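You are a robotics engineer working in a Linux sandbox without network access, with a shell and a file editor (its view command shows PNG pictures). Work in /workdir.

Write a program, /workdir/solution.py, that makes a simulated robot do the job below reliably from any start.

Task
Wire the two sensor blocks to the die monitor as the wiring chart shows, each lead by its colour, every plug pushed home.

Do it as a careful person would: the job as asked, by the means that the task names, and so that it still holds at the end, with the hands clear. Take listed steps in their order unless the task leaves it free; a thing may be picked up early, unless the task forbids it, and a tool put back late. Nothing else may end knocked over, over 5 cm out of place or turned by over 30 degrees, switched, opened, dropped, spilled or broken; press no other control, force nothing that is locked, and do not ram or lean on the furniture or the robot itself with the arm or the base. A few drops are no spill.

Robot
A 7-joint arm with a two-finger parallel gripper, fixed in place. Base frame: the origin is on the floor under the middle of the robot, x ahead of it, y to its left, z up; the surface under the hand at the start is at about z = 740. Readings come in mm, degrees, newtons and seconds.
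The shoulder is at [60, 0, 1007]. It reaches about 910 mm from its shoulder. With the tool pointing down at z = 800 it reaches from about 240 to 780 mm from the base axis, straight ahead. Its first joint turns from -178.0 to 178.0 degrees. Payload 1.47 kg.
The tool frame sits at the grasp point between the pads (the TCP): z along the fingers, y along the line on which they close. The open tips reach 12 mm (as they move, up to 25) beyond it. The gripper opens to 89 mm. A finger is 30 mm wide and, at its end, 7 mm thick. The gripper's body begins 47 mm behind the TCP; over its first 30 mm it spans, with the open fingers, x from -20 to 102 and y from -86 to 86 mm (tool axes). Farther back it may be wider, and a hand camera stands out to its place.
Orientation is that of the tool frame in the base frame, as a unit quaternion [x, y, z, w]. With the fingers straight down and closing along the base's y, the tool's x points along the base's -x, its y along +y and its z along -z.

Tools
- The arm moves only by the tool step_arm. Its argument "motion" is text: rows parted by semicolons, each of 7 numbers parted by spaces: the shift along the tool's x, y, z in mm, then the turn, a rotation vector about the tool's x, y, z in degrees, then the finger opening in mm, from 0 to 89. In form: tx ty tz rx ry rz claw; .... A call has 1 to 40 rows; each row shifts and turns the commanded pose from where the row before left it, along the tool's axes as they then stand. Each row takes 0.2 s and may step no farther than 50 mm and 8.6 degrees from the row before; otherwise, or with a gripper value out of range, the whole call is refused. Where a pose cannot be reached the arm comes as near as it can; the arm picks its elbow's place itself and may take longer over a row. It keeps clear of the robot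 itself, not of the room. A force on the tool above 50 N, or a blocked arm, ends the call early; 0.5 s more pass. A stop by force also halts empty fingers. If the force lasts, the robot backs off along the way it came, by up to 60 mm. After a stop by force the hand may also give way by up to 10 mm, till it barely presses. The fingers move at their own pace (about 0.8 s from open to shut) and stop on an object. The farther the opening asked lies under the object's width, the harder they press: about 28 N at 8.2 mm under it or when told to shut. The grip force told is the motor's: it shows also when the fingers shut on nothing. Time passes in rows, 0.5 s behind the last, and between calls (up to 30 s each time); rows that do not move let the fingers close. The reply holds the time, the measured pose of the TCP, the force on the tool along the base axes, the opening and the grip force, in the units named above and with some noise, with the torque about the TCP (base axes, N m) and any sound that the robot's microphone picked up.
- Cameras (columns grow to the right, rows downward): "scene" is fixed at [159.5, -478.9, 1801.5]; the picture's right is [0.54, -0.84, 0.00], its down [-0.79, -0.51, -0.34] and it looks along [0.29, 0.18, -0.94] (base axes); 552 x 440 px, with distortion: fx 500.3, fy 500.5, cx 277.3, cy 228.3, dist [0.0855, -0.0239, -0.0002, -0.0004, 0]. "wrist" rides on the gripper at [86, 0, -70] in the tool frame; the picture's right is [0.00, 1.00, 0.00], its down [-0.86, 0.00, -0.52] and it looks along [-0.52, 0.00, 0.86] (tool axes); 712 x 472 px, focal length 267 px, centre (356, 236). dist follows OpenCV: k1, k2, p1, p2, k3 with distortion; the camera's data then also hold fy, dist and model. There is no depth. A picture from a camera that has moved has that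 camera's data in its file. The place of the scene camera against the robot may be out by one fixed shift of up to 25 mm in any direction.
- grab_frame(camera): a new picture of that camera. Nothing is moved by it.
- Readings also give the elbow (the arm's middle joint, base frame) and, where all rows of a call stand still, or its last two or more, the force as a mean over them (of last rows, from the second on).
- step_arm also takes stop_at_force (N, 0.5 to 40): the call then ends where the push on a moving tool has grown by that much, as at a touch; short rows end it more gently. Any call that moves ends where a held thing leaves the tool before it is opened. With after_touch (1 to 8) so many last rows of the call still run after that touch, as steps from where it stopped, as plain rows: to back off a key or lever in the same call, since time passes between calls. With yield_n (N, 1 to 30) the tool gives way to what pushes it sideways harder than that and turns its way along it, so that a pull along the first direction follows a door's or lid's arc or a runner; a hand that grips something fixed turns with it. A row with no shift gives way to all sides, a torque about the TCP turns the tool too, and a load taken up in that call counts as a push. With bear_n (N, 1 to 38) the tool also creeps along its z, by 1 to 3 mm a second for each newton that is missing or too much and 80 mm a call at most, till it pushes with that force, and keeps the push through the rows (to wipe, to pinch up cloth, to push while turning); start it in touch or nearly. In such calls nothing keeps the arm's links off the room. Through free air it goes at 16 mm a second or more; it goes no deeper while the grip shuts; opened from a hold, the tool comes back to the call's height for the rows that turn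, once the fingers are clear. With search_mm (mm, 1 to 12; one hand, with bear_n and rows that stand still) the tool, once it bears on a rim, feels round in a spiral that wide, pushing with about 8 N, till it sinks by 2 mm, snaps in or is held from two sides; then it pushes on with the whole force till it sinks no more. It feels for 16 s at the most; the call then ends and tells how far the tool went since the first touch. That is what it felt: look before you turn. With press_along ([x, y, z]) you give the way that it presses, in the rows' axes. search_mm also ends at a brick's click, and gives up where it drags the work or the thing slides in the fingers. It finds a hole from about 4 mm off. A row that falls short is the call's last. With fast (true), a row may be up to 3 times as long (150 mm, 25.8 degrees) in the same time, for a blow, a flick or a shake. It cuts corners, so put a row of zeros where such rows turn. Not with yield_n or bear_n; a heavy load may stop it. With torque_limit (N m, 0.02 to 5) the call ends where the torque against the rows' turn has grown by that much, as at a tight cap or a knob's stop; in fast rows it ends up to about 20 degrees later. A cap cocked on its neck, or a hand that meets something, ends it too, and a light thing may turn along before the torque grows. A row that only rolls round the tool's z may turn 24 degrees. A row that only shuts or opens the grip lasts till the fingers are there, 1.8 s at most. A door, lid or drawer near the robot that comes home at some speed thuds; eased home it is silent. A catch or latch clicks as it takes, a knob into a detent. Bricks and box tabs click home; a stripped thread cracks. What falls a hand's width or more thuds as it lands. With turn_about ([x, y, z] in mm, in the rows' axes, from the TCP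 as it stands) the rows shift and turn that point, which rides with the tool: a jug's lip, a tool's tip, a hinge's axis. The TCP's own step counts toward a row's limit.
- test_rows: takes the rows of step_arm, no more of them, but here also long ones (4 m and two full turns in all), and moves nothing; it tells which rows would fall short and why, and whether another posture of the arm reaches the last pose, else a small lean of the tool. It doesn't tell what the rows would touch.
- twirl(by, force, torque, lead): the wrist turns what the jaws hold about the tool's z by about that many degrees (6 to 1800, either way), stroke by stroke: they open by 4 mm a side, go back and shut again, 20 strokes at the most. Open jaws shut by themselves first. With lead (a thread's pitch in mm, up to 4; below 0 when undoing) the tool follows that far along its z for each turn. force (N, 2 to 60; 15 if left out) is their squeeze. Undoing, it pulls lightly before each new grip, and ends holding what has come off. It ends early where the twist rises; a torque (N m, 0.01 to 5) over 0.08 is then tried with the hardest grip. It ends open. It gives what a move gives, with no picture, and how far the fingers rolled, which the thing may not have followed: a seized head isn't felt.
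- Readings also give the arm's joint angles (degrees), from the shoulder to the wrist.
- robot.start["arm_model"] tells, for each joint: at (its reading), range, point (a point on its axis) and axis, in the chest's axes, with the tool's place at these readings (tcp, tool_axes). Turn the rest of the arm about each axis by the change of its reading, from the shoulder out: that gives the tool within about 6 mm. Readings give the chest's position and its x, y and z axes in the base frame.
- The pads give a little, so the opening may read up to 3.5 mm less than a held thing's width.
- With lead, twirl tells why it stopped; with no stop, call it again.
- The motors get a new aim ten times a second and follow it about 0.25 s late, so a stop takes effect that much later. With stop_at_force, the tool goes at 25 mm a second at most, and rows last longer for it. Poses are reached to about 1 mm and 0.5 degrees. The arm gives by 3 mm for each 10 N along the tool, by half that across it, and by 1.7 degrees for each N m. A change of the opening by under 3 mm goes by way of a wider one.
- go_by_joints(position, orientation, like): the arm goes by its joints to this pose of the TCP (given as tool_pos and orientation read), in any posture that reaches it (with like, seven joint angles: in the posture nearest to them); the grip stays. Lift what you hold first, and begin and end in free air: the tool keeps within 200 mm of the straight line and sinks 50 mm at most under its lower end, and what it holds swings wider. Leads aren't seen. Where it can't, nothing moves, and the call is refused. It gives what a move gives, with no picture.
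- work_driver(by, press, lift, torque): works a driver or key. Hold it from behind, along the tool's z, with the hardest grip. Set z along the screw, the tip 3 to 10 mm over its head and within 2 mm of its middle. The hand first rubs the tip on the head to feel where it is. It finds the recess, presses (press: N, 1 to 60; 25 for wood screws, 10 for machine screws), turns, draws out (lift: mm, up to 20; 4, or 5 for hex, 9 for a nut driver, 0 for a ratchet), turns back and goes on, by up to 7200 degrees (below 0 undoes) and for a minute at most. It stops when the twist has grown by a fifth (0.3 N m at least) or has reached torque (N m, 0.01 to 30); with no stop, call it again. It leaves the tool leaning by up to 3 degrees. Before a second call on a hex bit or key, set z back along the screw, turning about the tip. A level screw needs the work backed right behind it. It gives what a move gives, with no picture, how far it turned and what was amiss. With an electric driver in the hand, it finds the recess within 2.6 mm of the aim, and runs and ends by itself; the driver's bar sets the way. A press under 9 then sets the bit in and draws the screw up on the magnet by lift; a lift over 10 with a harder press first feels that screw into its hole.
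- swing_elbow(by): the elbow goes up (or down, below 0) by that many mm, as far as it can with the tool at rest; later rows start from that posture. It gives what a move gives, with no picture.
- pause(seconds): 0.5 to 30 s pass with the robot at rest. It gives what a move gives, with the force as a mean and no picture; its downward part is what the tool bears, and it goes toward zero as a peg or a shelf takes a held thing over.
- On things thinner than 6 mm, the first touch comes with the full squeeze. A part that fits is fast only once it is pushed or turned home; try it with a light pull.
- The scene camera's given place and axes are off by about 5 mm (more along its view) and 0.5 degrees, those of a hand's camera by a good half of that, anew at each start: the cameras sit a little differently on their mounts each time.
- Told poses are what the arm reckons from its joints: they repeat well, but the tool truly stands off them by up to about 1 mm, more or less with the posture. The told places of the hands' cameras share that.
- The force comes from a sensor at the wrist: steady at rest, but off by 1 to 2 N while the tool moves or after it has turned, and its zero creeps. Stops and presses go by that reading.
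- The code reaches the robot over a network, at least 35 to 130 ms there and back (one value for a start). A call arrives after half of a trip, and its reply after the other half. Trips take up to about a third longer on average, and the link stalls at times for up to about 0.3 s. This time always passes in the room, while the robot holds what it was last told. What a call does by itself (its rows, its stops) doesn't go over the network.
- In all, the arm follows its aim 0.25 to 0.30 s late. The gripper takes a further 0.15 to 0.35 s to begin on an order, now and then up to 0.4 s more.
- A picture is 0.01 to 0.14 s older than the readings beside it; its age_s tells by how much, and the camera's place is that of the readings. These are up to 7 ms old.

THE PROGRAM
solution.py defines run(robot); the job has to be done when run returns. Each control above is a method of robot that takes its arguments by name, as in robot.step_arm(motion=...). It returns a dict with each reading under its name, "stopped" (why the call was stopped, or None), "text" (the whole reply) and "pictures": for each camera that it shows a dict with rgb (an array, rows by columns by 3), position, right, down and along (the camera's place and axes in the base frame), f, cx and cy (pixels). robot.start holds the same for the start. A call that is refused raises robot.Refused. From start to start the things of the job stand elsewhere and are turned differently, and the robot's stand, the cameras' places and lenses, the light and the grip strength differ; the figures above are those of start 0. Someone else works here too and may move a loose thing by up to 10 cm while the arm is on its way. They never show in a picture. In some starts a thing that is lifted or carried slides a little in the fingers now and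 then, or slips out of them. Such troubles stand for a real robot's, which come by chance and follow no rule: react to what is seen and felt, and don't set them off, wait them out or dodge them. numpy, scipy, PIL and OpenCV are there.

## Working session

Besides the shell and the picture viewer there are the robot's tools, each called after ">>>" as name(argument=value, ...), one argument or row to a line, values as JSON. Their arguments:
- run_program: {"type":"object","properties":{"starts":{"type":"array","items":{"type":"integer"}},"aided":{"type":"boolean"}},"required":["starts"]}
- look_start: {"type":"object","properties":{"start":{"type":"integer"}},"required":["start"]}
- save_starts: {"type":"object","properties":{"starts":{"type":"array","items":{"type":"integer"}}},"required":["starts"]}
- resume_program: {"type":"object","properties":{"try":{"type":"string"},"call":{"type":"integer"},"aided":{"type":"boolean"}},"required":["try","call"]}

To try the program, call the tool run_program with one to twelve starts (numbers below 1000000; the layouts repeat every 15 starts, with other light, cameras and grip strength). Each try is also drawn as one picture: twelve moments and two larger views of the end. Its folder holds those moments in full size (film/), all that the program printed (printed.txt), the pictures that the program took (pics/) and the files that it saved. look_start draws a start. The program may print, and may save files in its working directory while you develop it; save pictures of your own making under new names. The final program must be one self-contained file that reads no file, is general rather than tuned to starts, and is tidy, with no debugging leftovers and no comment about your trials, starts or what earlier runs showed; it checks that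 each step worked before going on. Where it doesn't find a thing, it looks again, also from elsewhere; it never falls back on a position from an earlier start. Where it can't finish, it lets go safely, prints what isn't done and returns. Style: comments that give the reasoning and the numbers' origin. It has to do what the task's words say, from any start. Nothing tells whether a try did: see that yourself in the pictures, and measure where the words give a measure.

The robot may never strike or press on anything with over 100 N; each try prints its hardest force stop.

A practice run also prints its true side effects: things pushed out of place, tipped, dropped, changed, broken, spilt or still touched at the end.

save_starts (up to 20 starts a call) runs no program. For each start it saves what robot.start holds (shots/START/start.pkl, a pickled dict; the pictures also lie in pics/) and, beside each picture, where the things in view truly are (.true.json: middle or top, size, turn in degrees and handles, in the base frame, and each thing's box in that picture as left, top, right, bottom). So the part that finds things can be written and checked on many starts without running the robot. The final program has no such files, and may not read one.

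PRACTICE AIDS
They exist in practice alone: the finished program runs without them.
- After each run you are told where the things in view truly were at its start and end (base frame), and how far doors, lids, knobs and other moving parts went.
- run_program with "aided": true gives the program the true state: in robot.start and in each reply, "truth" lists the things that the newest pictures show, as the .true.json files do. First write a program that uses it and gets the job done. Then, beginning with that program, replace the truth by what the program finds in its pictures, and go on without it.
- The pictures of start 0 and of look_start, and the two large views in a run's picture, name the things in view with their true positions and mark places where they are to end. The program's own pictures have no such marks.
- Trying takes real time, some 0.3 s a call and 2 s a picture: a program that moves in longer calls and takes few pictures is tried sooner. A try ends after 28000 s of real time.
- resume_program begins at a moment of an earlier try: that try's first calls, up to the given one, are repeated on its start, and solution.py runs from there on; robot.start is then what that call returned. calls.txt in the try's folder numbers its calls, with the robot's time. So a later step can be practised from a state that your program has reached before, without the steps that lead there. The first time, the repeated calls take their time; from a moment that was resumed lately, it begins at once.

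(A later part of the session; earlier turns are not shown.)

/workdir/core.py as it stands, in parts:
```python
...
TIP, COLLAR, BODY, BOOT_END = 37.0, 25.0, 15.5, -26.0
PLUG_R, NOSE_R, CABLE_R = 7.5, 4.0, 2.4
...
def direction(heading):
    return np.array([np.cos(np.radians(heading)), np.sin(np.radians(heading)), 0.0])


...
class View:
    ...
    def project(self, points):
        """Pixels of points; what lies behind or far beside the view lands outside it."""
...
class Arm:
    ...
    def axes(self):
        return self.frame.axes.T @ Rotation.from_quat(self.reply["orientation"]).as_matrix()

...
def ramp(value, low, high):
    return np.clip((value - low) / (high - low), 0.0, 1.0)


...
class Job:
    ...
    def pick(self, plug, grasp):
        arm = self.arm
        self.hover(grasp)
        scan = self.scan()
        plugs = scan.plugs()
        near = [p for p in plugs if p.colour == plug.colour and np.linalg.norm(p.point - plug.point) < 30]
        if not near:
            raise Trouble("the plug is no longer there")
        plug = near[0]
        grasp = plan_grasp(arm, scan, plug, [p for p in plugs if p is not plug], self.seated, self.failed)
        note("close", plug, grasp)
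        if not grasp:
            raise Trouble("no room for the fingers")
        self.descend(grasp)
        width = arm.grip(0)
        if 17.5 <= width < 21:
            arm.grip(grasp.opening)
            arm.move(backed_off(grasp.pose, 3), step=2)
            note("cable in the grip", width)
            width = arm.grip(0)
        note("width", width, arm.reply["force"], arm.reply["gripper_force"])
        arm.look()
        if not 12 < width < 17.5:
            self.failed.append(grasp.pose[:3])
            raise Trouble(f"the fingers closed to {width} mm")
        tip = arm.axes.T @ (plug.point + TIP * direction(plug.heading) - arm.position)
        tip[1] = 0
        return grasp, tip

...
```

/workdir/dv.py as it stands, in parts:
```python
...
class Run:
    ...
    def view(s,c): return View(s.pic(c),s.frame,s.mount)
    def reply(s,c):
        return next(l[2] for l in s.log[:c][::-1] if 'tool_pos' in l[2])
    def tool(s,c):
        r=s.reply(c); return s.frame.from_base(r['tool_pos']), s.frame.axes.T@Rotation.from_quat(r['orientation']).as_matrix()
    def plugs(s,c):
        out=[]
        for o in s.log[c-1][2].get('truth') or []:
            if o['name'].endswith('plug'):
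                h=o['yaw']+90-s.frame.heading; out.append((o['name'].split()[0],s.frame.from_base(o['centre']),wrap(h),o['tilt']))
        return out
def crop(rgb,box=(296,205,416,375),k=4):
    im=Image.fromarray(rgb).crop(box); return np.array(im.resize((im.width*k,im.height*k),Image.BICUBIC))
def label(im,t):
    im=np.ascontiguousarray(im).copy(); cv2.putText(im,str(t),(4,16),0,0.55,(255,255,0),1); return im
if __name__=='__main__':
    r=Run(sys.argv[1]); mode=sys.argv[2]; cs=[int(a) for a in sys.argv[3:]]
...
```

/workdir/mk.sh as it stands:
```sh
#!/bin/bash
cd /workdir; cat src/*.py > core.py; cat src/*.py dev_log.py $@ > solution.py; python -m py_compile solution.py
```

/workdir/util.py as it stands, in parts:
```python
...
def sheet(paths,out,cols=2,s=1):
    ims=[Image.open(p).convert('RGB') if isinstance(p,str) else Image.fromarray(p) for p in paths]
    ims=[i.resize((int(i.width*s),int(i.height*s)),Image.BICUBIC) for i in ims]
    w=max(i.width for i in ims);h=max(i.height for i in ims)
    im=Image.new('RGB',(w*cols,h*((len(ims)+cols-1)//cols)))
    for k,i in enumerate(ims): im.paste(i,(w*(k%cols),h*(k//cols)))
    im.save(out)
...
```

>>> run_program(
  starts=[5,6,7,8,10,11],
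  aided=true,
)

```text
start 5: the program ran to its end; ended at 413 s after 283 calls; force stops 0; side effects: none; picture: runs/008_start5/film.png
truly, at the start (base frame, mm): yellow sensor lead middle [203.0, 468.0, 743.0]; yellow plug middle [88.0, 605.0, 747.0], turned 40.0 degrees; yellow plug middle [318.0, 331.0, 747.0], turned -140.0 degrees; red sensor lead middle [237.0, 513.0, 743.0]; red plug middle [128.0, 655.0, 747.0], turned 37.0 degrees; red plug middle [345.0, 371.0, 747.0], turned -143.0 degrees; blue sensor lead middle [288.0, 545.0, 743.0]; blue plug middle [172.0, 681.0, 747.0], turned 40.0 degrees; blue plug middle [403.0, 408.0, 747.0], turned -140.0 degrees; white sensor lead middle [635.0, 129.0, 743.0]; white plug middle [477.0, 214.0, 747.0], turned 62.0 degrees; white plug middle [792.0, 45.0, 747.0], turned -118.0 degrees; orange sensor lead middle [580.0, 286.0, 743.0]; orange plug middle [456.0, 415.0, 747.0], turned 44.0 degrees; orange plug middle [703.0, 157.0, 747.0], turned -136.0 degrees; green sensor lead middle [668.0, 225.0, 744.0]
truly, at the end (base frame, mm): yellow sensor lead middle [295.0, 489.0, 769.0]; yellow plug middle [319.0, 602.0, 780.0], turned -45.0 degrees; yellow plug middle [425.0, 496.0, 780.0], turned -45.0 degrees; red sensor lead middle [333.0, 448.0, 763.0]; red plug middle [375.0, 545.0, 780.0], turned -45.0 degrees; red plug middle [453.0, 467.0, 780.0], turned -45.0 degrees; blue sensor lead middle [344.0, 448.0, 769.0]; blue plug middle [347.0, 573.0, 780.0], turned -45.0 degrees; blue plug middle [481.0, 439.0, 780.0], turned -45.0 degrees; white sensor lead middle [503.0, 281.0, 768.0]; white plug middle [510.0, 411.0, 780.0], turned -45.0 degrees; white plug middle [616.0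, 305.0, 780.0], turned -45.0 degrees; orange sensor lead middle [547.0, 246.0, 753.0]; orange plug middle [469.0, 393.0, 747.0], turned 10.0 degrees; orange plug middle [672.0, 248.0, 780.0], turned -45.0 degrees; green sensor lead middle [546.0, 234.0, 766.0]
TROUBLE 158 5 the plug is no longer there
TROUBLE 166 5 the plug is no longer there
TROUBLE 174 5 the plug is no longer there
TROUBLE 182 5 the plug is no longer there
TROUBLE 190 5 the plug is no longer there
TROUBLE 217 D the plug is no longer there
seated ['1', '2', '3', '4', '6', 'A', 'B', 'C', 'D', 'E', 'F']

start 6: the program ran to its end; ended at 398 s after 262 calls; force stops 0; side effects: none; picture: runs/008_start6/film.png
truly, at the start (base frame, mm): yellow sensor lead middle [186.0, 553.0, 743.0]; yellow plug middle [92.0, 705.0, 747.0], turned 32.0 degrees; yellow plug middle [280.0, 400.0, 747.0], turned -148.0 degrees; red sensor lead middle [312.0, 578.0, 743.0]; red plug middle [184.0, 703.0, 747.0], turned 46.0 degrees; red plug middle [440.0, 453.0, 747.0], turned -134.0 degrees; blue sensor lead middle [266.0, 508.0, 743.0]; blue plug middle [158.0, 651.0, 747.0], turned 37.0 degrees; blue plug middle [373.0, 365.0, 747.0], turned -143.0 degrees; white sensor lead middle [602.0, 108.0, 745.0]; white plug middle [448.0, 200.0, 747.0], turned 58.0 degrees; white plug middle [754.0, 13.0, 747.0], turned -122.0 degrees; orange sensor lead middle [530.0, 150.0, 743.0]; orange plug middle [432.0, 300.0, 747.0], turned 34.0 degrees; orange plug middle [627.0, 0.0, 747.0], turned -147.0 degrees; green sensor lead middle [587.0, 223.0, 743.0]
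truly, at the end (base frame, mm): yellow sensor lead middle [295.0, 489.0, 770.0]; yellow plug middle [319.0, 602.0, 780.0], turned -45.0 degrees; yellow plug middle [425.0, 496.0, 780.0], turned -45.0 degrees; red sensor lead middle [332.0, 453.0, 764.0]; red plug middle [375.0, 545.0, 780.0], turned -45.0 degrees; red plug middle [453.0, 467.0, 780.0], turned -45.0 degrees; blue sensor lead middle [344.0, 449.0, 770.0]; blue plug middle [347.0, 573.0, 780.0], turned -45.0 degrees; blue plug middle [481.0, 439.0, 780.0], turned -45.0 degrees; white sensor lead middle [503.0, 281.0, 769.0]; white plug middle [510.0, 411.0, 780.0], turned -45.0 degrees; white plug middle [616.0, 305.0, 780.0], turned -45.0 degrees; orange sensor lead middle [547.0, 246.0, 769.0]; orange plug middle [538.0, 383.0, 780.0], turned -45.0 degrees; orange plug middle [672.0, 248.0, 780.0], turned -45.0 degrees; green sensor lead middle [547.0, 235.0, 763.0]
TROUBLE 177 4 the plug is no longer there
seated ['1', '2', '3', '4', '5', '6', 'A', 'B', 'C', 'D', 'E', 'F']

start 7: the program ran to its end; ended at 377 s after 254 calls; force stops 0; side effects: none; picture: runs/008_start7/film.png
truly, at the start (base frame, mm): yellow sensor lead middle [238.0, 442.0, 743.0]; yellow plug middle [106.0, 550.0, 747.0], turned 39.0 degrees; yellow plug middle [376.0, 338.0, 747.0], turned -136.0 degrees; red sensor lead middle [272.0, 432.0, 745.0]; red plug middle [176.0, 584.0, 747.0], turned 39.0 degrees; red plug middle [362.0, 275.0, 747.0], turned -146.0 degrees; blue sensor lead middle [344.0, 488.0, 743.0]; blue plug middle [246.0, 637.0, 747.0], turned 33.0 degrees; blue plug middle [443.0, 338.0, 747.0], turned -147.0 degrees; white sensor lead middle [541.0, 106.0, 743.0];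 white plug middle [403.0, 219.0, 747.0], turned 51.0 degrees; white plug middle [680.0, -7.0, 747.0], turned -129.0 degrees; orange sensor lead middle [630.0, 113.0, 743.0]; orange plug middle [507.0, 244.0, 747.0], turned 43.0 degrees; orange plug middle [753.0, -17.0, 747.0], turned -137.0 degrees; green sensor lead middle [693.0, 199.0, 743.0]
truly, at the end (base frame, mm): yellow sensor lead middle [330.0, 454.0, 767.0]; yellow plug middle [354.0, 566.0, 780.0], turned -45.0 degrees; yellow plug middle [460.0, 460.0, 780.0], turned -45.0 degrees; red sensor lead middle [368.0, 412.0, 770.0]; red plug middle [411.0, 510.0, 780.0], turned -45.0 degrees; red plug middle [489.0, 432.0, 780.0], turned -45.0 degrees; blue sensor lead middle [380.0, 414.0, 767.0]; blue plug middle [383.0, 538.0, 780.0], turned -45.0 degrees; blue plug middle [517.0, 404.0, 780.0], turned -45.0 degrees; white sensor lead middle [538.0, 245.0, 770.0]; white plug middle [545.0, 375.0, 780.0], turned -45.0 degrees; white plug middle [651.0, 269.0, 780.0], turned -45.0 degrees; orange sensor lead middle [582.0, 210.0, 769.0]; orange plug middle [573.0, 347.0, 780.0], turned -45.0 degrees; orange plug middle [708.0, 213.0, 780.0], turned -45.0 degrees; green sensor lead middle [582.0, 199.0, 763.0]
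seated ['1', '2', '3', '4', '5', '6', 'A', 'B', 'C', 'D', 'E', 'F']

start 8: the program ran to its end; ended at 395 s after 268 calls; force stops 0; side effects: none; picture: runs/008_start8/film.png
truly, at the start (base frame, mm): yellow sensor lead middle [191.0, 411.0, 743.0]; yellow plug middle [55.0, 527.0, 747.0], turned 50.0 degrees; yellow plug middle [327.0, 296.0, 747.0], turned -130.0 degrees; red sensor lead middle [254.0, 515.0, 745.0]; red plug middle [104.0, 607.0, 747.0], turned 53.0 degrees; red plug middle [401.0, 420.0, 747.0], turned -130.0 degrees; blue sensor lead middle [260.0, 533.0, 743.0]; blue plug middle [143.0, 668.0, 747.0], turned 42.0 degrees; blue plug middle [366.0, 390.0, 747.0], turned -144.0 degrees; white sensor lead middle [570.0, 78.0, 743.0]; white plug middle [448.0, 209.0, 747.0], turned 43.0 degrees; white plug middle [692.0, -53.0, 747.0], turned -137.0 degrees; orange sensor lead middle [498.0, 108.0, 743.0]; orange plug middle [393.0, 253.0, 747.0], turned 36.0 degrees; orange plug middle [602.0, -37.0, 747.0], turned -144.0 degrees; green sensor lead middle [639.0, 171.0, 743.0]
truly, at the end (base frame, mm): yellow sensor lead middle [259.0, 453.0, 770.0]; yellow plug middle [283.0, 566.0, 780.0], turned -45.0 degrees; yellow plug middle [390.0, 460.0, 780.0], turned -45.0 degrees; red sensor lead middle [299.0, 410.0, 764.0]; red plug middle [340.0, 510.0, 780.0], turned -45.0 degrees; red plug middle [418.0, 432.0, 779.0], turned -47.0 degrees; blue sensor lead middle [311.0, 415.0, 761.0]; blue plug middle [312.0, 538.0, 779.0], turned -45.0 degrees; blue plug middle [446.0, 404.0, 780.0], turned -45.0 degrees; white sensor lead middle [468.0, 246.0, 765.0]; white plug middle [474.0, 375.0, 779.0], turned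 -45.0 degrees; white plug middle [581.0, 269.0, 780.0], turned -45.0 degrees; orange sensor lead middle [512.0, 209.0, 770.0]; orange plug middle [503.0, 347.0, 780.0], turned -44.0 degrees; orange plug middle [637.0, 213.0, 780.0], turned -45.0 degrees; green sensor lead middle [511.0, 199.0, 763.0]
seated ['1', '2', '3', '4', '5', '6', 'A', 'B', 'C', 'D', 'E', 'F']

start 10: the program ran to its end; ended at 389 s after 268 calls; force stops 0; side effects: none; picture: runs/008_start10/film.png
truly, at the start (base frame, mm): yellow sensor lead middle [267.0, 325.0, 743.0]; yellow plug middle [122.0, 430.0, 747.0], turned 54.0 degrees; yellow plug middle [412.0, 221.0, 747.0], turned -126.0 degrees; red sensor lead middle [334.0, 353.0, 743.0]; red plug middle [199.0, 471.0, 747.0], turned 49.0 degrees; red plug middle [469.0, 236.0, 747.0], turned -131.0 degrees; blue sensor lead middle [424.0, 428.0, 743.0]; blue plug middle [353.0, 591.0, 747.0], turned 25.0 degrees; blue plug middle [504.0, 266.0, 747.0], turned -155.0 degrees; white sensor lead middle [588.0, 23.0, 743.0]; white plug middle [450.0, 136.0, 747.0], turned 51.0 degrees; white plug middle [727.0, -89.0, 747.0], turned -129.0 degrees; orange sensor lead middle [511.0, 46.0, 743.0]; orange plug middle [390.0, 178.0, 747.0], turned 43.0 degrees; orange plug middle [633.0, -85.0, 747.0], turned -137.0 degrees; green sensor lead middle [704.0, 79.0, 743.0]
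truly, at the end (base frame, mm): yellow sensor lead middle [366.0, 346.0, 769.0]; yellow plug middle [390.0, 460.0, 780.0], turned -45.0 degrees; yellow plug middle [496.0, 354.0, 780.0], turned -45.0 degrees; red sensor lead middle [404.0, 306.0, 765.0]; red plug middle [446.0, 404.0, 780.0], turned -45.0 degrees; red plug middle [524.0, 326.0, 780.0], turned -45.0 degrees; blue sensor lead middle [415.0, 307.0, 771.0]; blue plug middle [418.0, 432.0, 780.0], turned -45.0 degrees; blue plug middle [552.0, 298.0, 780.0], turned -45.0 degrees; white sensor lead middle [574.0, 139.0, 768.0]; white plug middle [581.0, 269.0, 780.0], turned -45.0 degrees; white plug middle [687.0, 163.0, 780.0], turned -45.0 degrees; orange sensor lead middle [618.0, 104.0, 771.0]; orange plug middle [609.0, 241.0, 780.0], turned -45.0 degrees; orange plug middle [743.0, 107.0, 780.0], turned -45.0 degrees; green sensor lead middle [617.0, 93.0, 764.0]
seated ['1', '2', '3', '4', '5', '6', 'A', 'B', 'C', 'D', 'E', 'F']

start 11: the program ran to its end; ended at 396 s after 254 calls; force stops 0; side effects: none; picture: runs/008_start11/film.png
truly, at the start (base frame, mm): yellow sensor lead middle [215.0, 367.0, 743.0]; yellow plug middle [99.0, 504.0, 747.0], turned 40.0 degrees; yellow plug middle [330.0, 231.0, 747.0], turned -140.0 degrees; red sensor lead middle [254.0, 415.0, 743.0]; red plug middle [124.0, 537.0, 747.0], turned 47.0 degrees; red plug middle [385.0, 293.0, 747.0], turned -133.0 degrees; blue sensor lead middle [291.0, 444.0, 743.0]; blue plug middle [162.0, 568.0, 747.0], turned 46.0 degrees; blue plug middle [420.0, 320.0, 747.0], turned -134.0 degrees; white sensor lead middle [513.0, 61.0, 743.0]; white plug middle [387.0, 187.0, 747.0], turned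 45.0 degrees; white plug middle [640.0, -65.0, 747.0], turned -135.0 degrees; orange sensor lead middle [608.0, 129.0, 743.0]; orange plug middle [531.0, 286.0, 747.0], turned 32.0 degrees; orange plug middle [698.0, -16.0, 747.0], turned -137.0 degrees; green sensor lead middle [596.0, 138.0, 745.0]
truly, at the end (base frame, mm): yellow sensor lead middle [295.0, 418.0, 770.0]; yellow plug middle [319.0, 531.0, 780.0], turned -45.0 degrees; yellow plug middle [425.0, 425.0, 780.0], turned -45.0 degrees; red sensor lead middle [333.0, 376.0, 765.0]; red plug middle [375.0, 474.0, 780.0], turned -45.0 degrees; red plug middle [453.0, 397.0, 780.0], turned -45.0 degrees; blue sensor lead middle [344.0, 377.0, 770.0]; blue plug middle [347.0, 503.0, 780.0], turned -45.0 degrees; blue plug middle [481.0, 368.0, 780.0], turned -45.0 degrees; white sensor lead middle [503.0, 210.0, 769.0]; white plug middle [510.0, 340.0, 780.0], turned -45.0 degrees; white plug middle [616.0, 234.0, 780.0], turned -45.0 degrees; orange sensor lead middle [547.0, 174.0, 767.0]; orange plug middle [538.0, 312.0, 780.0], turned -44.0 degrees; orange plug middle [672.0, 177.0, 779.0], turned -45.0 degrees; green sensor lead middle [548.0, 163.0, 762.0]
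seated ['1', '2', '3', '4', '5', '6', 'A', 'B', 'C', 'D', 'E', 'F']
```

```bash
cd /workdir && for k in 5 6 7 8 10 11; do echo "--- $k"; grep -h "frame\|gaps\|set down\|cable in\|extra\|REFUSED\|down True" runs/008_start$k/notes.txt | cut -c1-170; grep -h pushed runs/008_start$k/notes.txt | awk '{printf "%s:%s,%s,%s,%s ", $1,$4,$5,$6,$13} END {print ""}' | tr -d '['; grep -h width runs/008_start$k/notes.txt | awk '{printf "%s/%s ", $3,$NF} END {print ""}'; done; python dv.py 008_start5 f 155 158 214 217
```

```text
--- 5
 16 frame [504.3 434.6 741.0] 45.1 [0.14 -0.36 -3.39 0.25 0.11 -0.04] (12 9 4 7 4 7)
134 gaps ((1 -0.26) (2 -0.08) (3 0.30) (A -0.34) (B 0.35) (C -0.47))
281 gaps ((4 None) (5 None) (6 0.10) (D -1.07) (E 0.42) (F 0.46))
32:12.5,-0.79,0.20,snap 51:12.8,-0.61,0.00,snap 70:13.2,-0.70,0.20,snap 89:14.9,-0.61,0.30,snap 108:13.9,-0.51,0.30,snap 127:14.3,-0.28,0.50,snap 150:14.2,-0.65,0.60,snap 209:13.4,-0.89,-0.10,snap 236:11.6,-0.96,-0.40,snap 255:13.2,-0.65,0.40,snap 274:12.0,-1.05,0.20,snap 
13.9/25.3 13.9/25.1 13.9/24.9 14.8/24.7 14.8/25.0 14.5/24.9 14.8/24.7 13.9/24.2 14.8/24.5 14.8/24.9 13.9/24.6 
--- 6
 16 frame [504.4 434.6 740.3] 44.9 [1.37 2.58 0.57 -0.17 -0.17 0.19] (12 9 4 7 4 7)
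134 gaps ((1 0.15) (2 0.45) (3 0.71) (A 0.34) (B 0.57) (C 0.08))
260 gaps ((4 -2.03) (5 -0.27) (6 -0.35) (D -1.13) (E 0.17) (F -0.55))
32:12.3,-0.88,-0.10,snap 51:12.2,-0.71,0.30,snap 70:11.7,-0.69,-0.10,snap 89:13.3,-0.64,0.00,snap 108:14.1,-0.75,0.10,snap 127:13.9,-1.02,0.30,snap 150:13.4,-0.61,-0.30,snap 169:14.1,-0.59,0.20,snap 196:13.3,-0.85,-1.00,snap 215:12.0,-0.69,0.00,snap 234:11.6,-0.71,0.30,snap 253:13.0,-1.08,0.00,snap 
14.8/28.0 14.0/27.9 14.0/27.9 14.0/28.0 14.8/28.2 14.8/27.9 14.8/27.9 14.8/27.1 14.8/28.0 14.8/28.0 14.8/27.6 14.8/27.8 
--- 7
 16 frame [540.4 400.5 741.0] 45.1 [-0.31 1.16 2.31 -0.16 -0.04 0.14] (12 9 4 7 4 7)
134 gaps ((1 -0.27) (2 -0.27) (3 0.31) (A -0.33) (B -0.08) (C -0.56))
252 gaps ((4 -1.37) (5 0.23) (6 0.27) (D -1.15) (E 0.81) (F 0.24))
32:11.5,-0.64,-0.20,snap 51:11.7,-0.66,-0.00,snap 70:11.4,-0.61,-0.10,snap 89:13.9,-0.78,0.20,snap 108:13.7,-0.75,0.60,snap 127:14.1,-0.66,0.41,snap 150:13.2,-1.32,0.27,snap 169:14.0,-1.01,0.30,snap 188:14.1,-1.13,0.00,snap 207:12.7,-0.96,0.30,snap 226:11.0,-1.13,-0.10,snap 245:11.5,-1.29,0.10,snap 
14.1/27.8 14.4/27.9 14.1/28.2 14.4/28.0 14.8/27.9 14.8/27.9 14.8/27.5 14.8/27.5 14.8/27.9 14.8/27.7 14.4/27.5 14.8/27.6 
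--- 8
 16 frame [471.1 399.7 740.8] 44.9 [-0.07 -0.10 0.76 -0.20 -0.16 0.15] (12 10 4 7 4 7)
134 gaps ((1 0.12) (2 1.38) (3 0.45) (A 0.38) (B 1.23) (C 0.16))
180 down True [0.88 -0.39 1.75 -0.46 0.05 -0.10] (0.30 1.10 1.40)
218 down True [0.83 0.15 1.95 0.37 -0.26 0.00] (0.60 -0.30 1.30)
221 set down [40.0 20.0 0.00] False 14.5
266 gaps ((4 6.41) (5 0.69) (6 -0.09) (D -1.01) (E 0.42) (F 0.13))
32:11.9,0.33,-0.00,snap 51:13.6,-0.36,-3.14,snap 70:11.3,0.30,-0.10,snap 89:11.6,0.59,-0.10,snap 108:11.7,0.54,-0.70,snap 127:11.2,0.49,0.10,snap 150:11.4,0.19,-0.30,snap 169:12.1,0.29,-0.30,snap 188:13.7,0.46,-1.20,snap 207:12.6,0.24,0.50,snap 240:13.1,0.12,-0.40,snap 259:12.0,-0.28,-0.10,snap 
14.0/24.2 14.8/23.8 14.0/24.4 14.8/23.7 14.8/23.8 14.5/23.9 14.0/23.8 14.8/23.7 14.8/24.2 14.8/23.9 14.5/23.9 14.8/24.3 14.5/24.3 
--- 10
 16 frame [576.3 294.9 741.4] 45.1 [0.65 4.19 2.70 0.29 -0.18 -0.31] (12 8 4 7 4 7)
122 set down [-70.0 0.00 0.00] False 14.8
148 gaps ((1 -0.01) (2 0.44) (3 0.53) (A -0.52) (B -0.54) (C -0.65))
266 gaps ((4 -0.54) (5 0.45) (6 0.59) (D -0.18) (E 1.15) (F 1.11))
32:11.0,-0.31,0.10,snap 51:12.1,-0.40,-0.20,snap 70:11.5,-0.57,0.30,snap 89:13.8,-0.26,0.40,snap 108:14.2,-0.22,0.00,snap 141:13.6,-0.59,0.30,snap 164:12.8,-0.73,0.30,snap 183:13.3,-0.78,0.70,snap 202:13.8,-0.83,0.30,snap 221:11.7,-0.80,0.40,snap 240:11.6,-0.96,0.30,snap 259:10.9,-1.20,0.10,snap 
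13.9/26.9 13.9/26.6 13.9/26.4 14.8/26.7 14.8/27.3 14.8/26.2 14.8/27.1 14.8/27.0 14.8/27.1 14.8/27.2 14.8/26.3 14.8/26.9 14.5/27.2 
--- 11
 16 frame [506.1 362.8 740.6] 45.0 [-0.25 -1.92 1.72 -0.09 0.09 -0.01] (12 10 4 7 4 7)
134 gaps ((1 -0.37) (2 -0.01) (3 0.29) (A -0.13) (B 0.13) (C -0.62))
252 gaps ((4 -1.48) (5 0.76) (6 0.37) (D -0.89) (E 0.70) (F 1.04))
32:14.0,1.03,-0.10,snap 51:14.0,1.14,-0.40,snap 70:14.3,0.98,0.10,snap 89:12.4,1.08,-0.40,snap 108:12.1,0.96,0.40,snap 127:12.1,1.34,0.30,snap 150:11.8,0.99,-0.62,snap 169:11.2,0.82,-0.70,snap 188:11.6,0.87,-0.00,snap 207:14.5,0.68,0.20,snap 226:13.0,1.15,-0.10,snap 245:13.7,0.84,-0.60,snap 
14.8/28.2 14.8/28.2 14.8/27.6 14.4/27.5 14.4/27.9 14.4/27.6 14.4/27.6 14.0/27.9 14.0/27.9 14.8/28.0 14.4/27.7 14.8/27.8 
```

View /workdir/v/s.png

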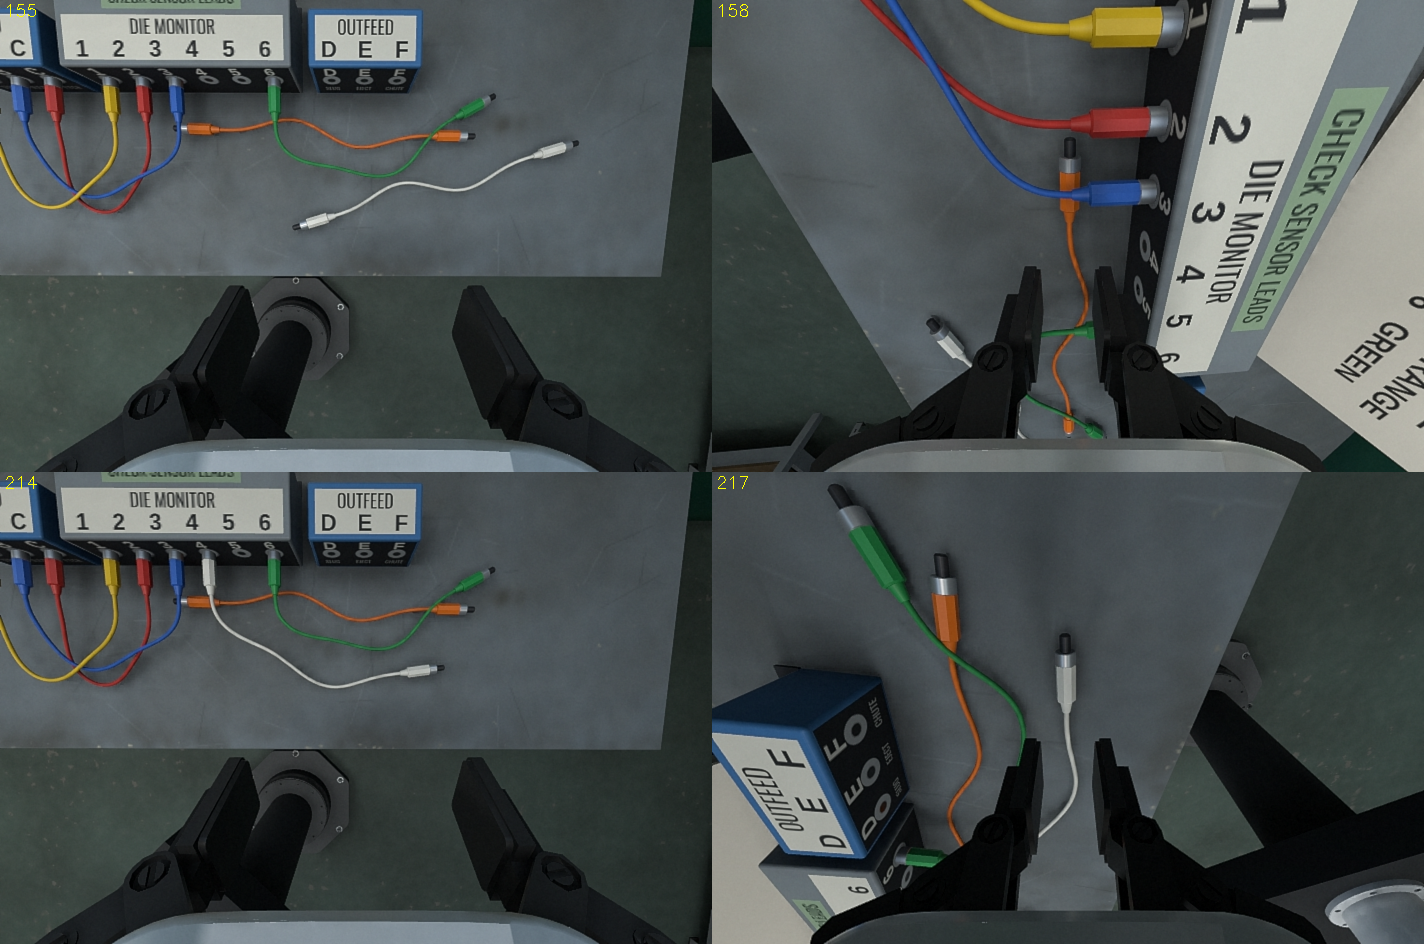

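```bash
cd /workdir && cat > slides.py <<'EOF'
from dv import *
def inhand(r):
    out=[]
    for c in r.files:
        rep=r.reply(c)
        if rep['gripper_force']>10:
            p,R=r.tool(c); q=[q for q in r.plugs(c) if np.linalg.norm(q[1]-p)<55]
            q.sort(key=lambda q:np.linalg.norm(q[1]-p-20*R[:,2]))
            out.append((c,q[0][0] if q else None,(R.T@(q[0][1]-p)) if q else None,q[0][3] if q else None,rep['opening']))
    return out
if __name__=='__main__':
  for n in sys.argv[1:]:
    r=Run(n); last=None; print('---',n)
    for c,col,x,t,o in inhand(r):
        if x is None: last=None; continue
        if last and c-last[0]<=4 and (np.abs(x-last[2]).max()>1.4 or abs(t-last[3])>1): print(last[0],c,col,last[2].round(1),last[3],'->',x.round(1),t,o)
        last=(c,col,x,t)
EOF
python slides.py 007_start0 007_start3 008_start{5,6,7,8,10,11}; python - <<'EOF'
from slides import *
r=Run('008_start8')
for x in inhand(r)[:12]: print(x[0],x[1],None if x[2] is None else x[2].round(1),x[3],x[4])
EOF
python dv.py 008_start8 c 26 28 45 47 49
```

```text
--- 007_start0
--- 007_start3
44 46 yellow [11.8 -0.4 19.8] 91 -> [10.3 -0.1 18.3] 90 13.6
--- 008_start5
--- 008_start6
190 192 white [ 9.7 -0.1 20.3] 90 -> [11.1 -0.9 18.5] 92 13.6
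--- 008_start7
--- 008_start8
102 104 blue [10.1 -0.8 21.4] 91 -> [ 9.4  0.1 20.5] 93 14.8
--- 008_start10
253 255 orange [12.3  0.9 21.2] 90 -> [10.5  0.1 21.4] 90 14.5
--- 008_start11
239 241 orange [ 9.3 -0.1 20.9] 91 -> [ 9.7 -0.3 20.5] 93 14.8
26 blue [11.4  0.5 20.8] 91 14.0
28 blue [11.4 -0.3 20.2] 91 14.0
30 blue [10.7 -0.3 20.7] 91 14.0
45 red [ 5.4 -0.2 30.3] 90 14.8
47 red [ 5.4  0.5 29.5] 90 14.8
49 red [ 5.3 -0.3 29.6] 90 14.8
64 yellow [10.7 -0.2 20.3] 91 14.0
66 yellow [10.8  0.3 20.4] 91 14.0
68 yellow [10.7  0.1 20.3] 91 14.0
83 red [10.3 -0.2 20.8] 90 14.8
85 red [ 9.9  0.  20.7] 90 14.8
87 red [10.3  0.  20.7] 90 14.8
```

View /workdir/v/s.png

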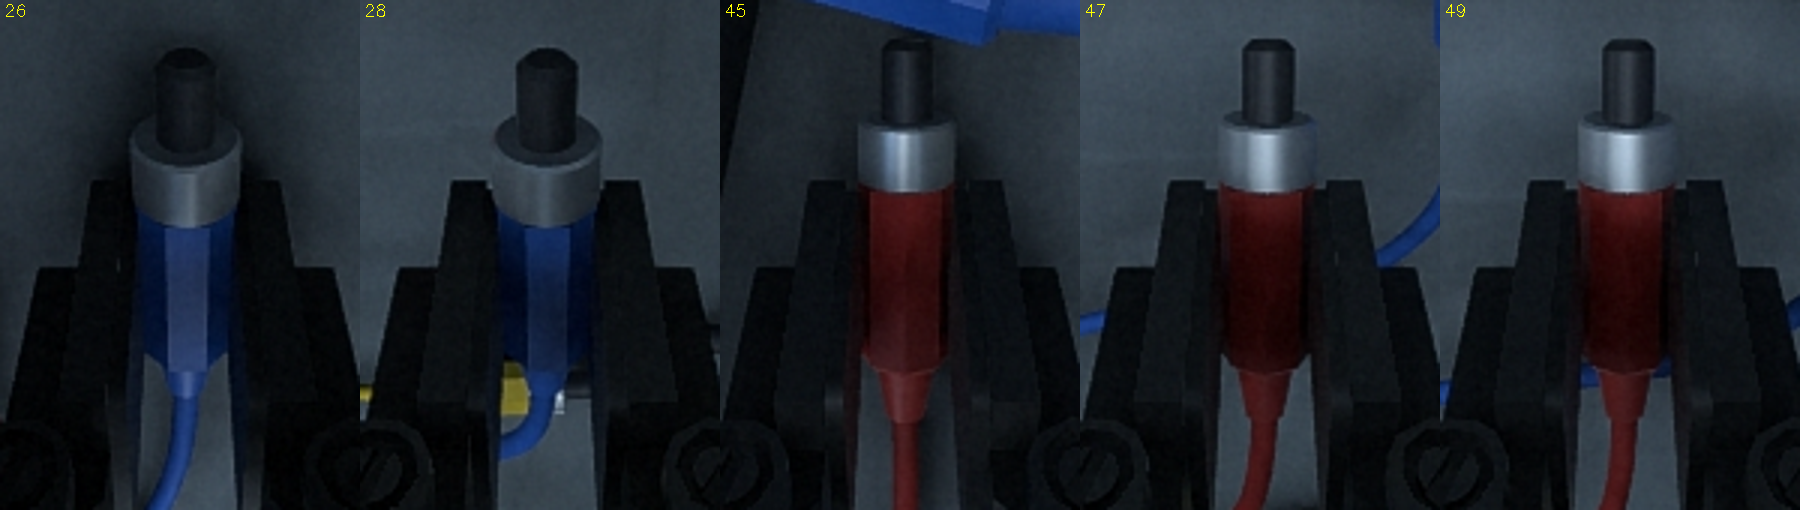

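```bash
cd /workdir && cat > src/55_held.py <<'EOF'
# ================================================================ the plug in the fingers
def edge(places, outward):
    """Points (forward, sideways, up) on a plug's outline, each with its outward way,
    on both sides of the axis."""
    return np.array([(*(np.array(p) * m), *(np.array(outward) * m))
                     for p in places for m in ((1, 1, 1), (1, -1, 1))], float)


# The edges of a held plug that show in any light, as the hand camera sees them.
HELD_EDGES = (("nose", edge([(u, NOSE_R, 0) for u in (30, 31.5, 33, 34.5)], (0, 1, 0))),
              ("nose", edge([(TIP, 0.3, -2.7), (TIP, 1.0, -2.5)], (1, 0, 0))),
              ("front", edge([(BODY, 0.7, 7.4), (BODY, 2.2, 7.3), (BODY, 4.0, 6.4)], (1, 0, 0))),
              ("rear", edge([(-BODY, 5.2, 5.5), (-BODY, 6.0, 4.7)], (-1, 0.5, 0))))


def in_tool(hold, places):
    """Tool coordinates of places on a plug.  A hold is (x, y, z, pitch): the middle of
    the body in the tool frame, and how far the nose dips along the fingers."""
    x, y, z, pitch = np.moveaxis(np.asarray(hold, float)[..., None], -2, 0)
    cos, sin = np.cos(np.radians(pitch)), np.sin(np.radians(pitch))
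    u, v, w = np.reshape(places, (-1, 3)).T
    return np.stack([x + cos * u + sin * w, y + v, z + sin * u - cos * w], -1)


def measure_hold(view, position, axes, grey, colour, guess, prior=(1.5, 0.7, 1.0, 2.0)):
    ratio = cv2.GaussianBlur(view.rgb.astype(np.float32), (0, 0), 0.8) / grey
    light = np.log(ratio.mean(2) + 0.1)
    tint = (ratio.max(2) - ratio.min(2)) / (ratio.max(2) + 0.15) * 1.5
    images = {"nose": -light, "front": light if colour == "white" else tint, "rear": light if colour == "white" else tint}

    def pixels(hold, places):
        return view.project(position + in_tool(hold, places) @ axes.T)

    def read(kind, px):
        return ndimage.map_coordinates(images[kind], [px[..., 1], px[..., 0]], order=1)

    hold = np.array(guess, float)
    for reach in (4, 2):
        marks = []
        steps = np.arange(-reach, reach + 0.01, 0.25)
        for kind, points in HELD_EDGES:
            px = pixels(hold, points[:, :3])
            normal = pixels(hold, points[:, :3] + 0.1 * points[:, 3:]) - px
            normal /= np.linalg.norm(normal, axis=1, keepdims=True)
            line = px[:, None] + steps[:, None] * normal[:, None]
            drop = read(kind, line - 0.75 * normal[:, None]) - read(kind, line + 0.75 * normal[:, None])
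            peak = drop.max(1, keepdims=True)
            weight = np.clip(drop - 0.6 * peak, 0, None) + 1e-9
            found = px + ((weight @ steps) / weight.sum(1))[:, None] * normal
            marks.append((points[:, :3], found, normal, ramp(peak[:, 0], 0.03, 0.15)))
        places, found, normal, trust = (np.concatenate(m) for m in zip(*marks))

        def residuals(hold):
            return np.r_[((pixels(hold, places) - found) * normal).sum(1) * trust / 0.7, (hold - guess) / prior]
        hold = optimize.least_squares(residuals, hold, loss="cauchy").x
    return hold, ((pixels(hold, places) - found) * normal).sum(1), trust


EOF
./mk.sh; cat > t_held.py <<'EOF'
from slides import *
import re
def cases(names):
    for n in names:
        r=Run(n); notes=open(r.dir+'/notes.txt').read().split('\n')
        for l in notes:
            m=re.match(r'\s*(\d+) == plug (\S+) (\S+)',l)
            if m: col=m.group(3)
            m=re.match(r'\s*(\d+) close \(\S+ \[(\S+) (\S+) \S+\] (\S+)',l)
            if m: P=np.array([float(m.group(2)),float(m.group(3)),7.5]); h=float(m.group(4))
            m=re.match(r'\s*(\d+) width (\S+)',l)
            if m:
                c0=int(m.group(1)); p,R=r.tool(c0); x=R.T@(P-p); d=R.T@direction(h)
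                guess=np.array([x[0],0,x[2],np.degrees(np.arctan2(d[2],d[0]))])
            m=re.match(r'\s*(\d+) held',l)
            if m:
                for c in (int(m.group(1)),int(m.group(1))+2):
                    if c in r.files:
                        p,R=r.tool(c); q=[q for q in r.plugs(c) if q[0]==col and np.linalg.norm(q[1]-p)<45]
                        yield n,r,c,col,guess,p,R,(R.T@(q[0][1]-p) if q else None)
RUNS=['007_start0','007_start3']+[f'008_start{k}' for k in (5,6,7,8,10,11)]
if __name__=='__main__':
  np.set_printoptions(precision=2,suppress=True,linewidth=170)
  res={}; 
  for n,r,c,col,g,p,R,tr in cases(RUNS):
    v=r.view(c)
    h0,e0,t0=measure_hold(v,p,R,r.grey,col,g,(1.5,2,0.01,0.01))
    h,e,t=measure_hold(v,p,R,r.grey,col,h0,(20,20,20,40))
    tip=lambda h:in_tool(h,[TIP,0,0])[0]
    res.setdefault(n,[]).append((col,c,h0-g,e0,t0,h-g,tip(h)-tip(g),None if tr is None else tr-in_tool(g,[11,0,0])[0]))
  for n,a in res.items():
    print(n,'x,y shift',np.mean([x[2][:2] for x in a],0),'truth-geom',np.mean([x[7] for x in a if x[7] is not None],0))
    e=np.array([x[3] for x in a]); grp=lambda e:np.stack([e[...,:8].mean(-1),e[...,8:12].mean(-1),e[...,12:18].mean(-1),e[...,18:].mean(-1)],-1)
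    print('   edge res',np.median(grp(e),0),grp(e).std(0),'trust',grp(np.array([x[4] for x in a])).mean(0))
    d=np.array([np.r_[x[5][3],x[6]] for x in a]); print('   free: pitch,tip',np.median(d,0),d.std(0),np.abs(d).max(0))
  pickle.dump(res,open('v/held.pkl','wb'))
EOF
python t_held.py
```

```text
007_start0 x,y shift [-1.5  -0.16] truth-geom [-0.34  0.33  0.12]
   edge res [ 0.49  0.18 -0.11  1.94] [0.12 0.24 0.16 1.24] trust [1.   0.89 0.9  0.92]
   free: pitch,tip [-3.71 -1.63 -0.1  -1.02] [2.75 0.84 0.21 1.35] [4.83 3.53 0.38 2.89]
007_start3 x,y shift [-0.69 -0.93] truth-geom [-0.5   0.    0.23]
   edge res [ 0.63  0.12 -0.16  1.36] [0.06 0.09 0.32 1.4 ] trust [1.   1.   0.95 0.69]
   free: pitch,tip [-4.66 -0.51 -0.89 -1.63] [4.19 1.49 0.21 2.  ] [8.09 4.21 1.19 4.18]
008_start5 x,y shift [-1.03 -0.63] truth-geom [ 0.   -0.05  1.07]
   edge res [ 0.57  0.23 -0.17  1.85] [0.05 0.28 0.18 1.26] trust [1.   1.   1.   0.69]
   free: pitch,tip [-4.19 -1.31 -0.61 -0.78] [4.26 0.96 0.16 1.83] [7.02 2.88 0.93 3.7 ]
008_start6 x,y shift [-1.03 -0.91] truth-geom [ 0.03 -0.25  0.35]
   edge res [ 0.61  0.06 -0.01  1.85] [0.08 0.19 0.13 1.17] trust [1.   1.   0.99 0.7 ]
   free: pitch,tip [-4.6  -0.64 -0.98 -1.59] [3.63 1.18 0.18 1.42] [5.88 2.73 1.23 2.68]
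008_start7 x,y shift [-0.25 -0.73] truth-geom [-1.16  0.16  1.07]
   edge res [ 0.69  0.32 -0.27  1.54] [0.07 0.23 0.07 1.14] trust [1.   1.   1.   0.54]
   free: pitch,tip [-4.27 -0.93 -0.8  -0.54] [4.84 1.59 0.22 1.95] [7.7  3.6  1.12 3.97]
008_start8 x,y shift [0.02 0.27] truth-geom [-0.69 -0.09  0.73]
   edge res [ 0.43  0.25 -0.19  1.8 ] [0.11 0.15 0.11 0.9 ] trust [1.   1.   1.   0.65]
   free: pitch,tip [-4.43  0.27  0.15 -1.29] [3.15 0.87 0.28 1.35] [6.65 2.03 0.93 3.22]
008_start10 x,y shift [-0.11 -0.33] truth-geom [-1.16  0.49  1.47]
   edge res [ 0.45  0.14 -0.07  1.87] [0.1  0.12 0.1  0.82] trust [1.   1.   0.97 0.57]
   free: pitch,tip [-4.73 -0.07 -0.3  -1.49] [4.35 1.34 0.15 1.7 ] [7.51 2.9  0.56 3.42]
008_start11 x,y shift [-0.56  1.3 ] truth-geom [-0.31 -0.23  0.59]
   edge res [ 0.52  0.19 -0.24  1.79] [0.07 0.21 0.16 1.04] trust [1.   1.   1.   0.63]
   free: pitch,tip [-4.22 -0.34  1.31 -1.27] [4.71 1.7  0.28 1.98] [10.79  4.22  1.87  4.18]
```

```bash
cd /workdir && cat > t_held2.py <<'EOF'
from t_held import *
ims=[]
cs=[x for x in cases(['008_start11','008_start7'])]
for n,r,c,col,g,p,R,tr in [cs[i] for i in (1,3,5,13,15,17,19,37,39,41)]:
    v=r.view(c); h,e,t=measure_hold(v,p,R,r.grey,col,g,(1.5,2,0.01,0.01))
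    k=5; box=(318,215,394,375); im=crop(v.rgb,box,k).astype(float); im=(255*(im/255)**0.7).astype(np.uint8).copy()
    for kind,pts in HELD_EDGES:
        for q in (v.project(p+in_tool(h,pts[:,:3])@R.T)-box[:2]+0.5)*k: cv2.circle(im,tuple(q.round().astype(int)),2,(255,0,255),-1)
    ims.append(label(im,f'{n[-2:]} {c}'))
util.sheet(ims,'v/s.png',cols=5)
EOF
python t_held2.py
```

```text
(no output)
```

View /workdir/v/s.png

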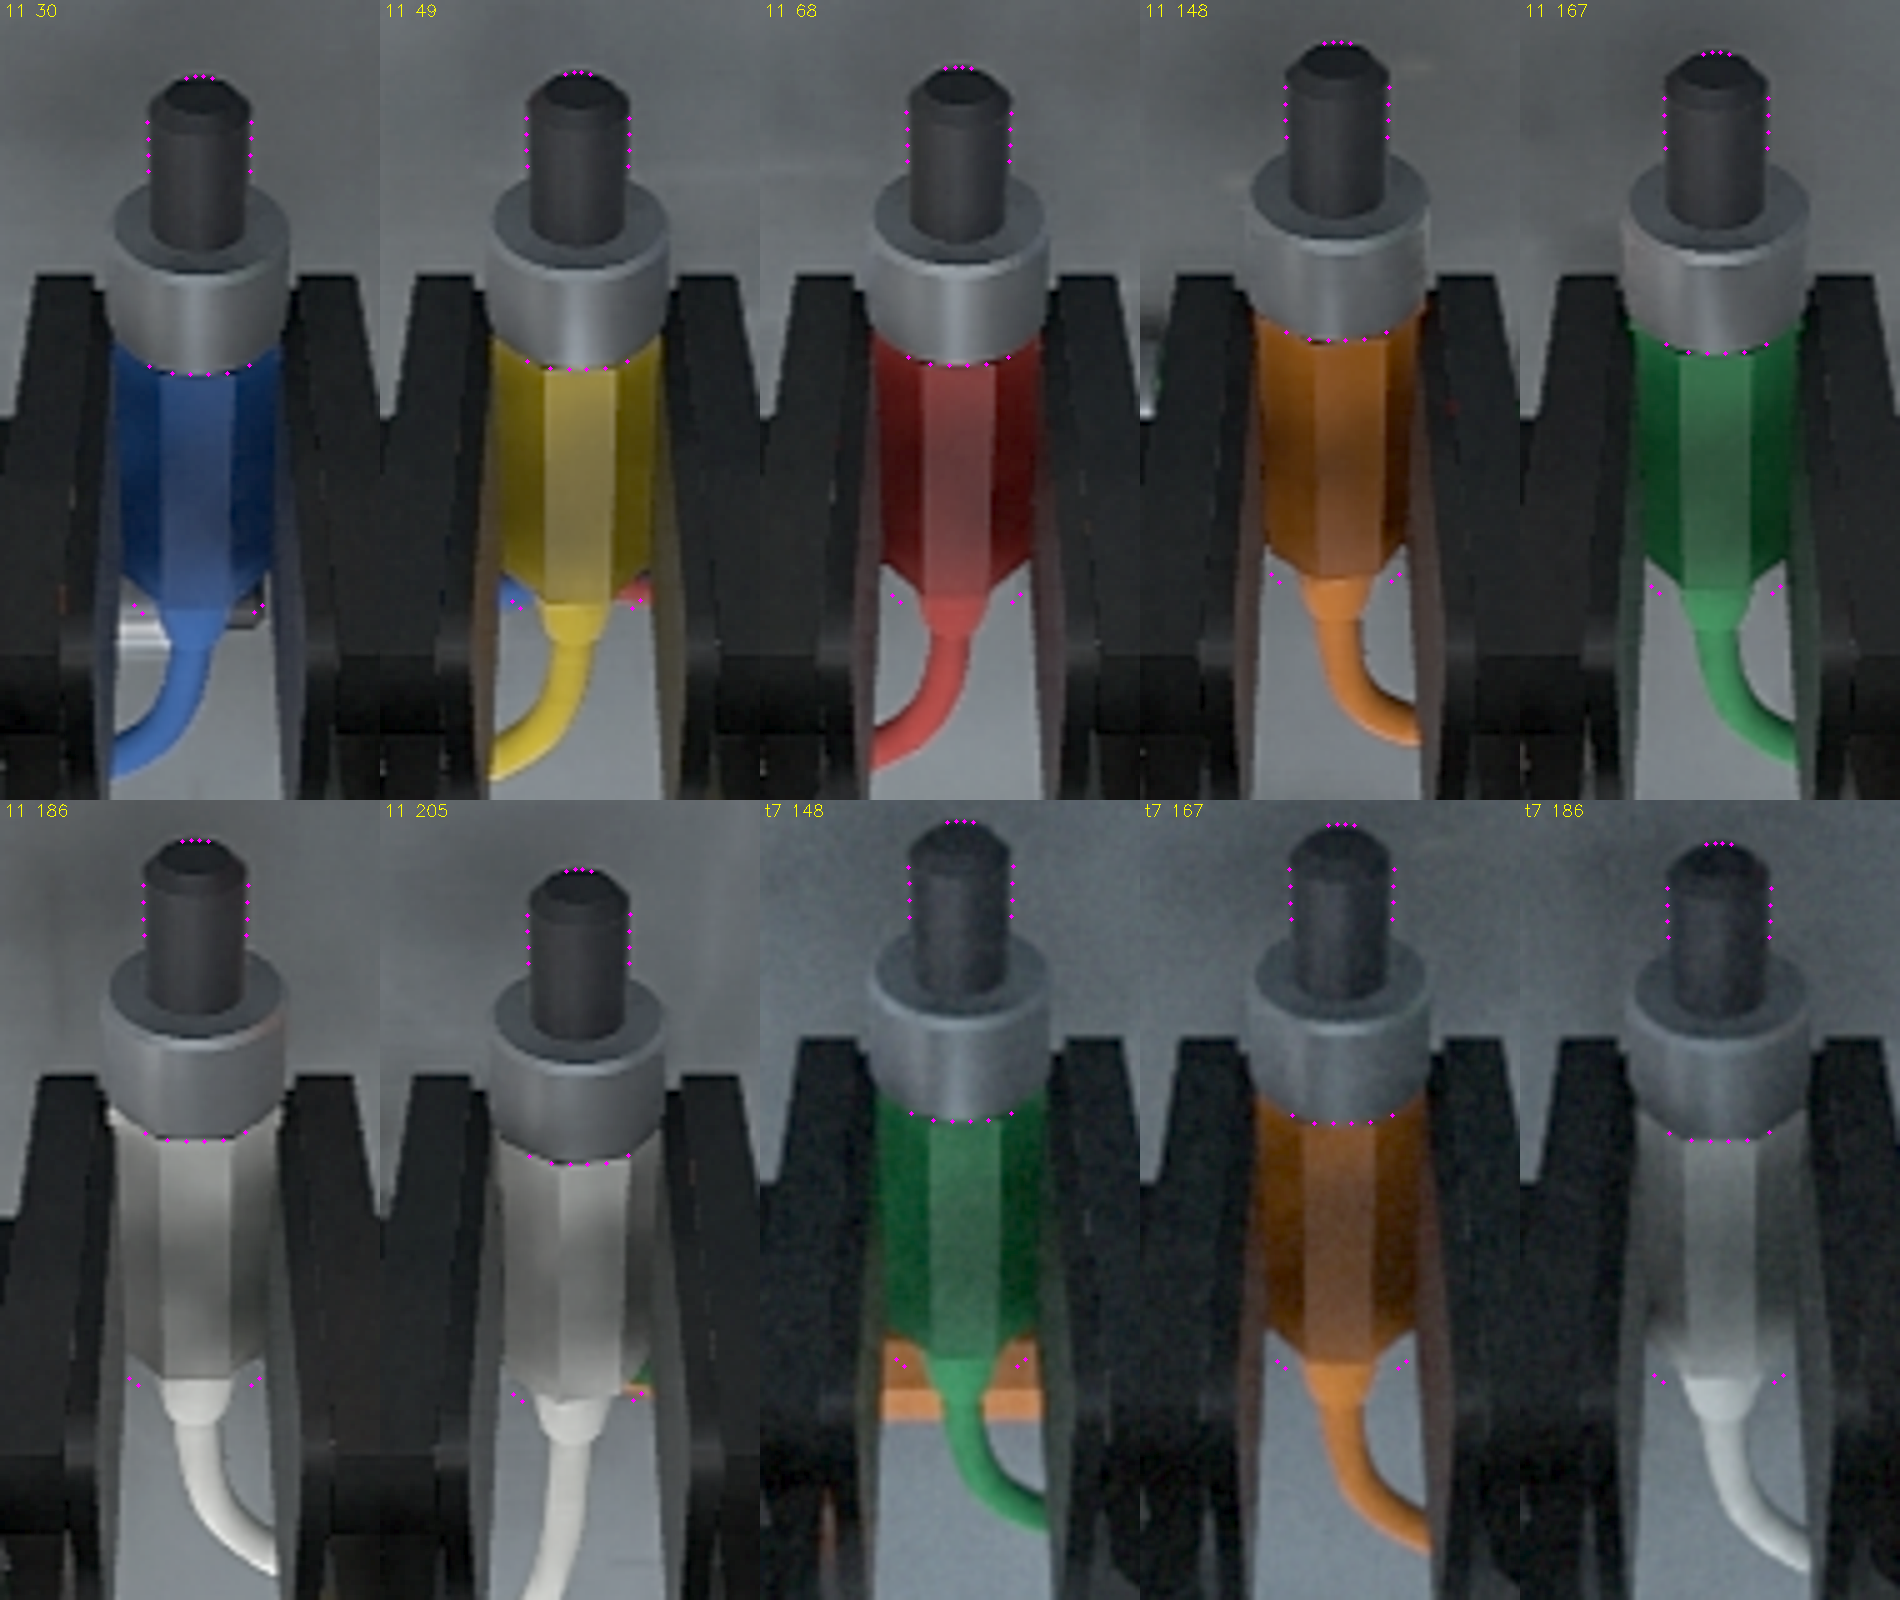

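```bash
cd /workdir && python - <<'EOF'
from dv import *
ims=[]
for n,c in (('008_start5',280),('008_start8',265),('008_start6',259),('008_start10',265)):
    r=Run(n); v=r.view(c); ims.append(label(crop(v.rgb,(80,10,660,190),3),n))
util.sheet(ims,'v/s.png',cols=1)
EOF
```

```text
(no output)
```

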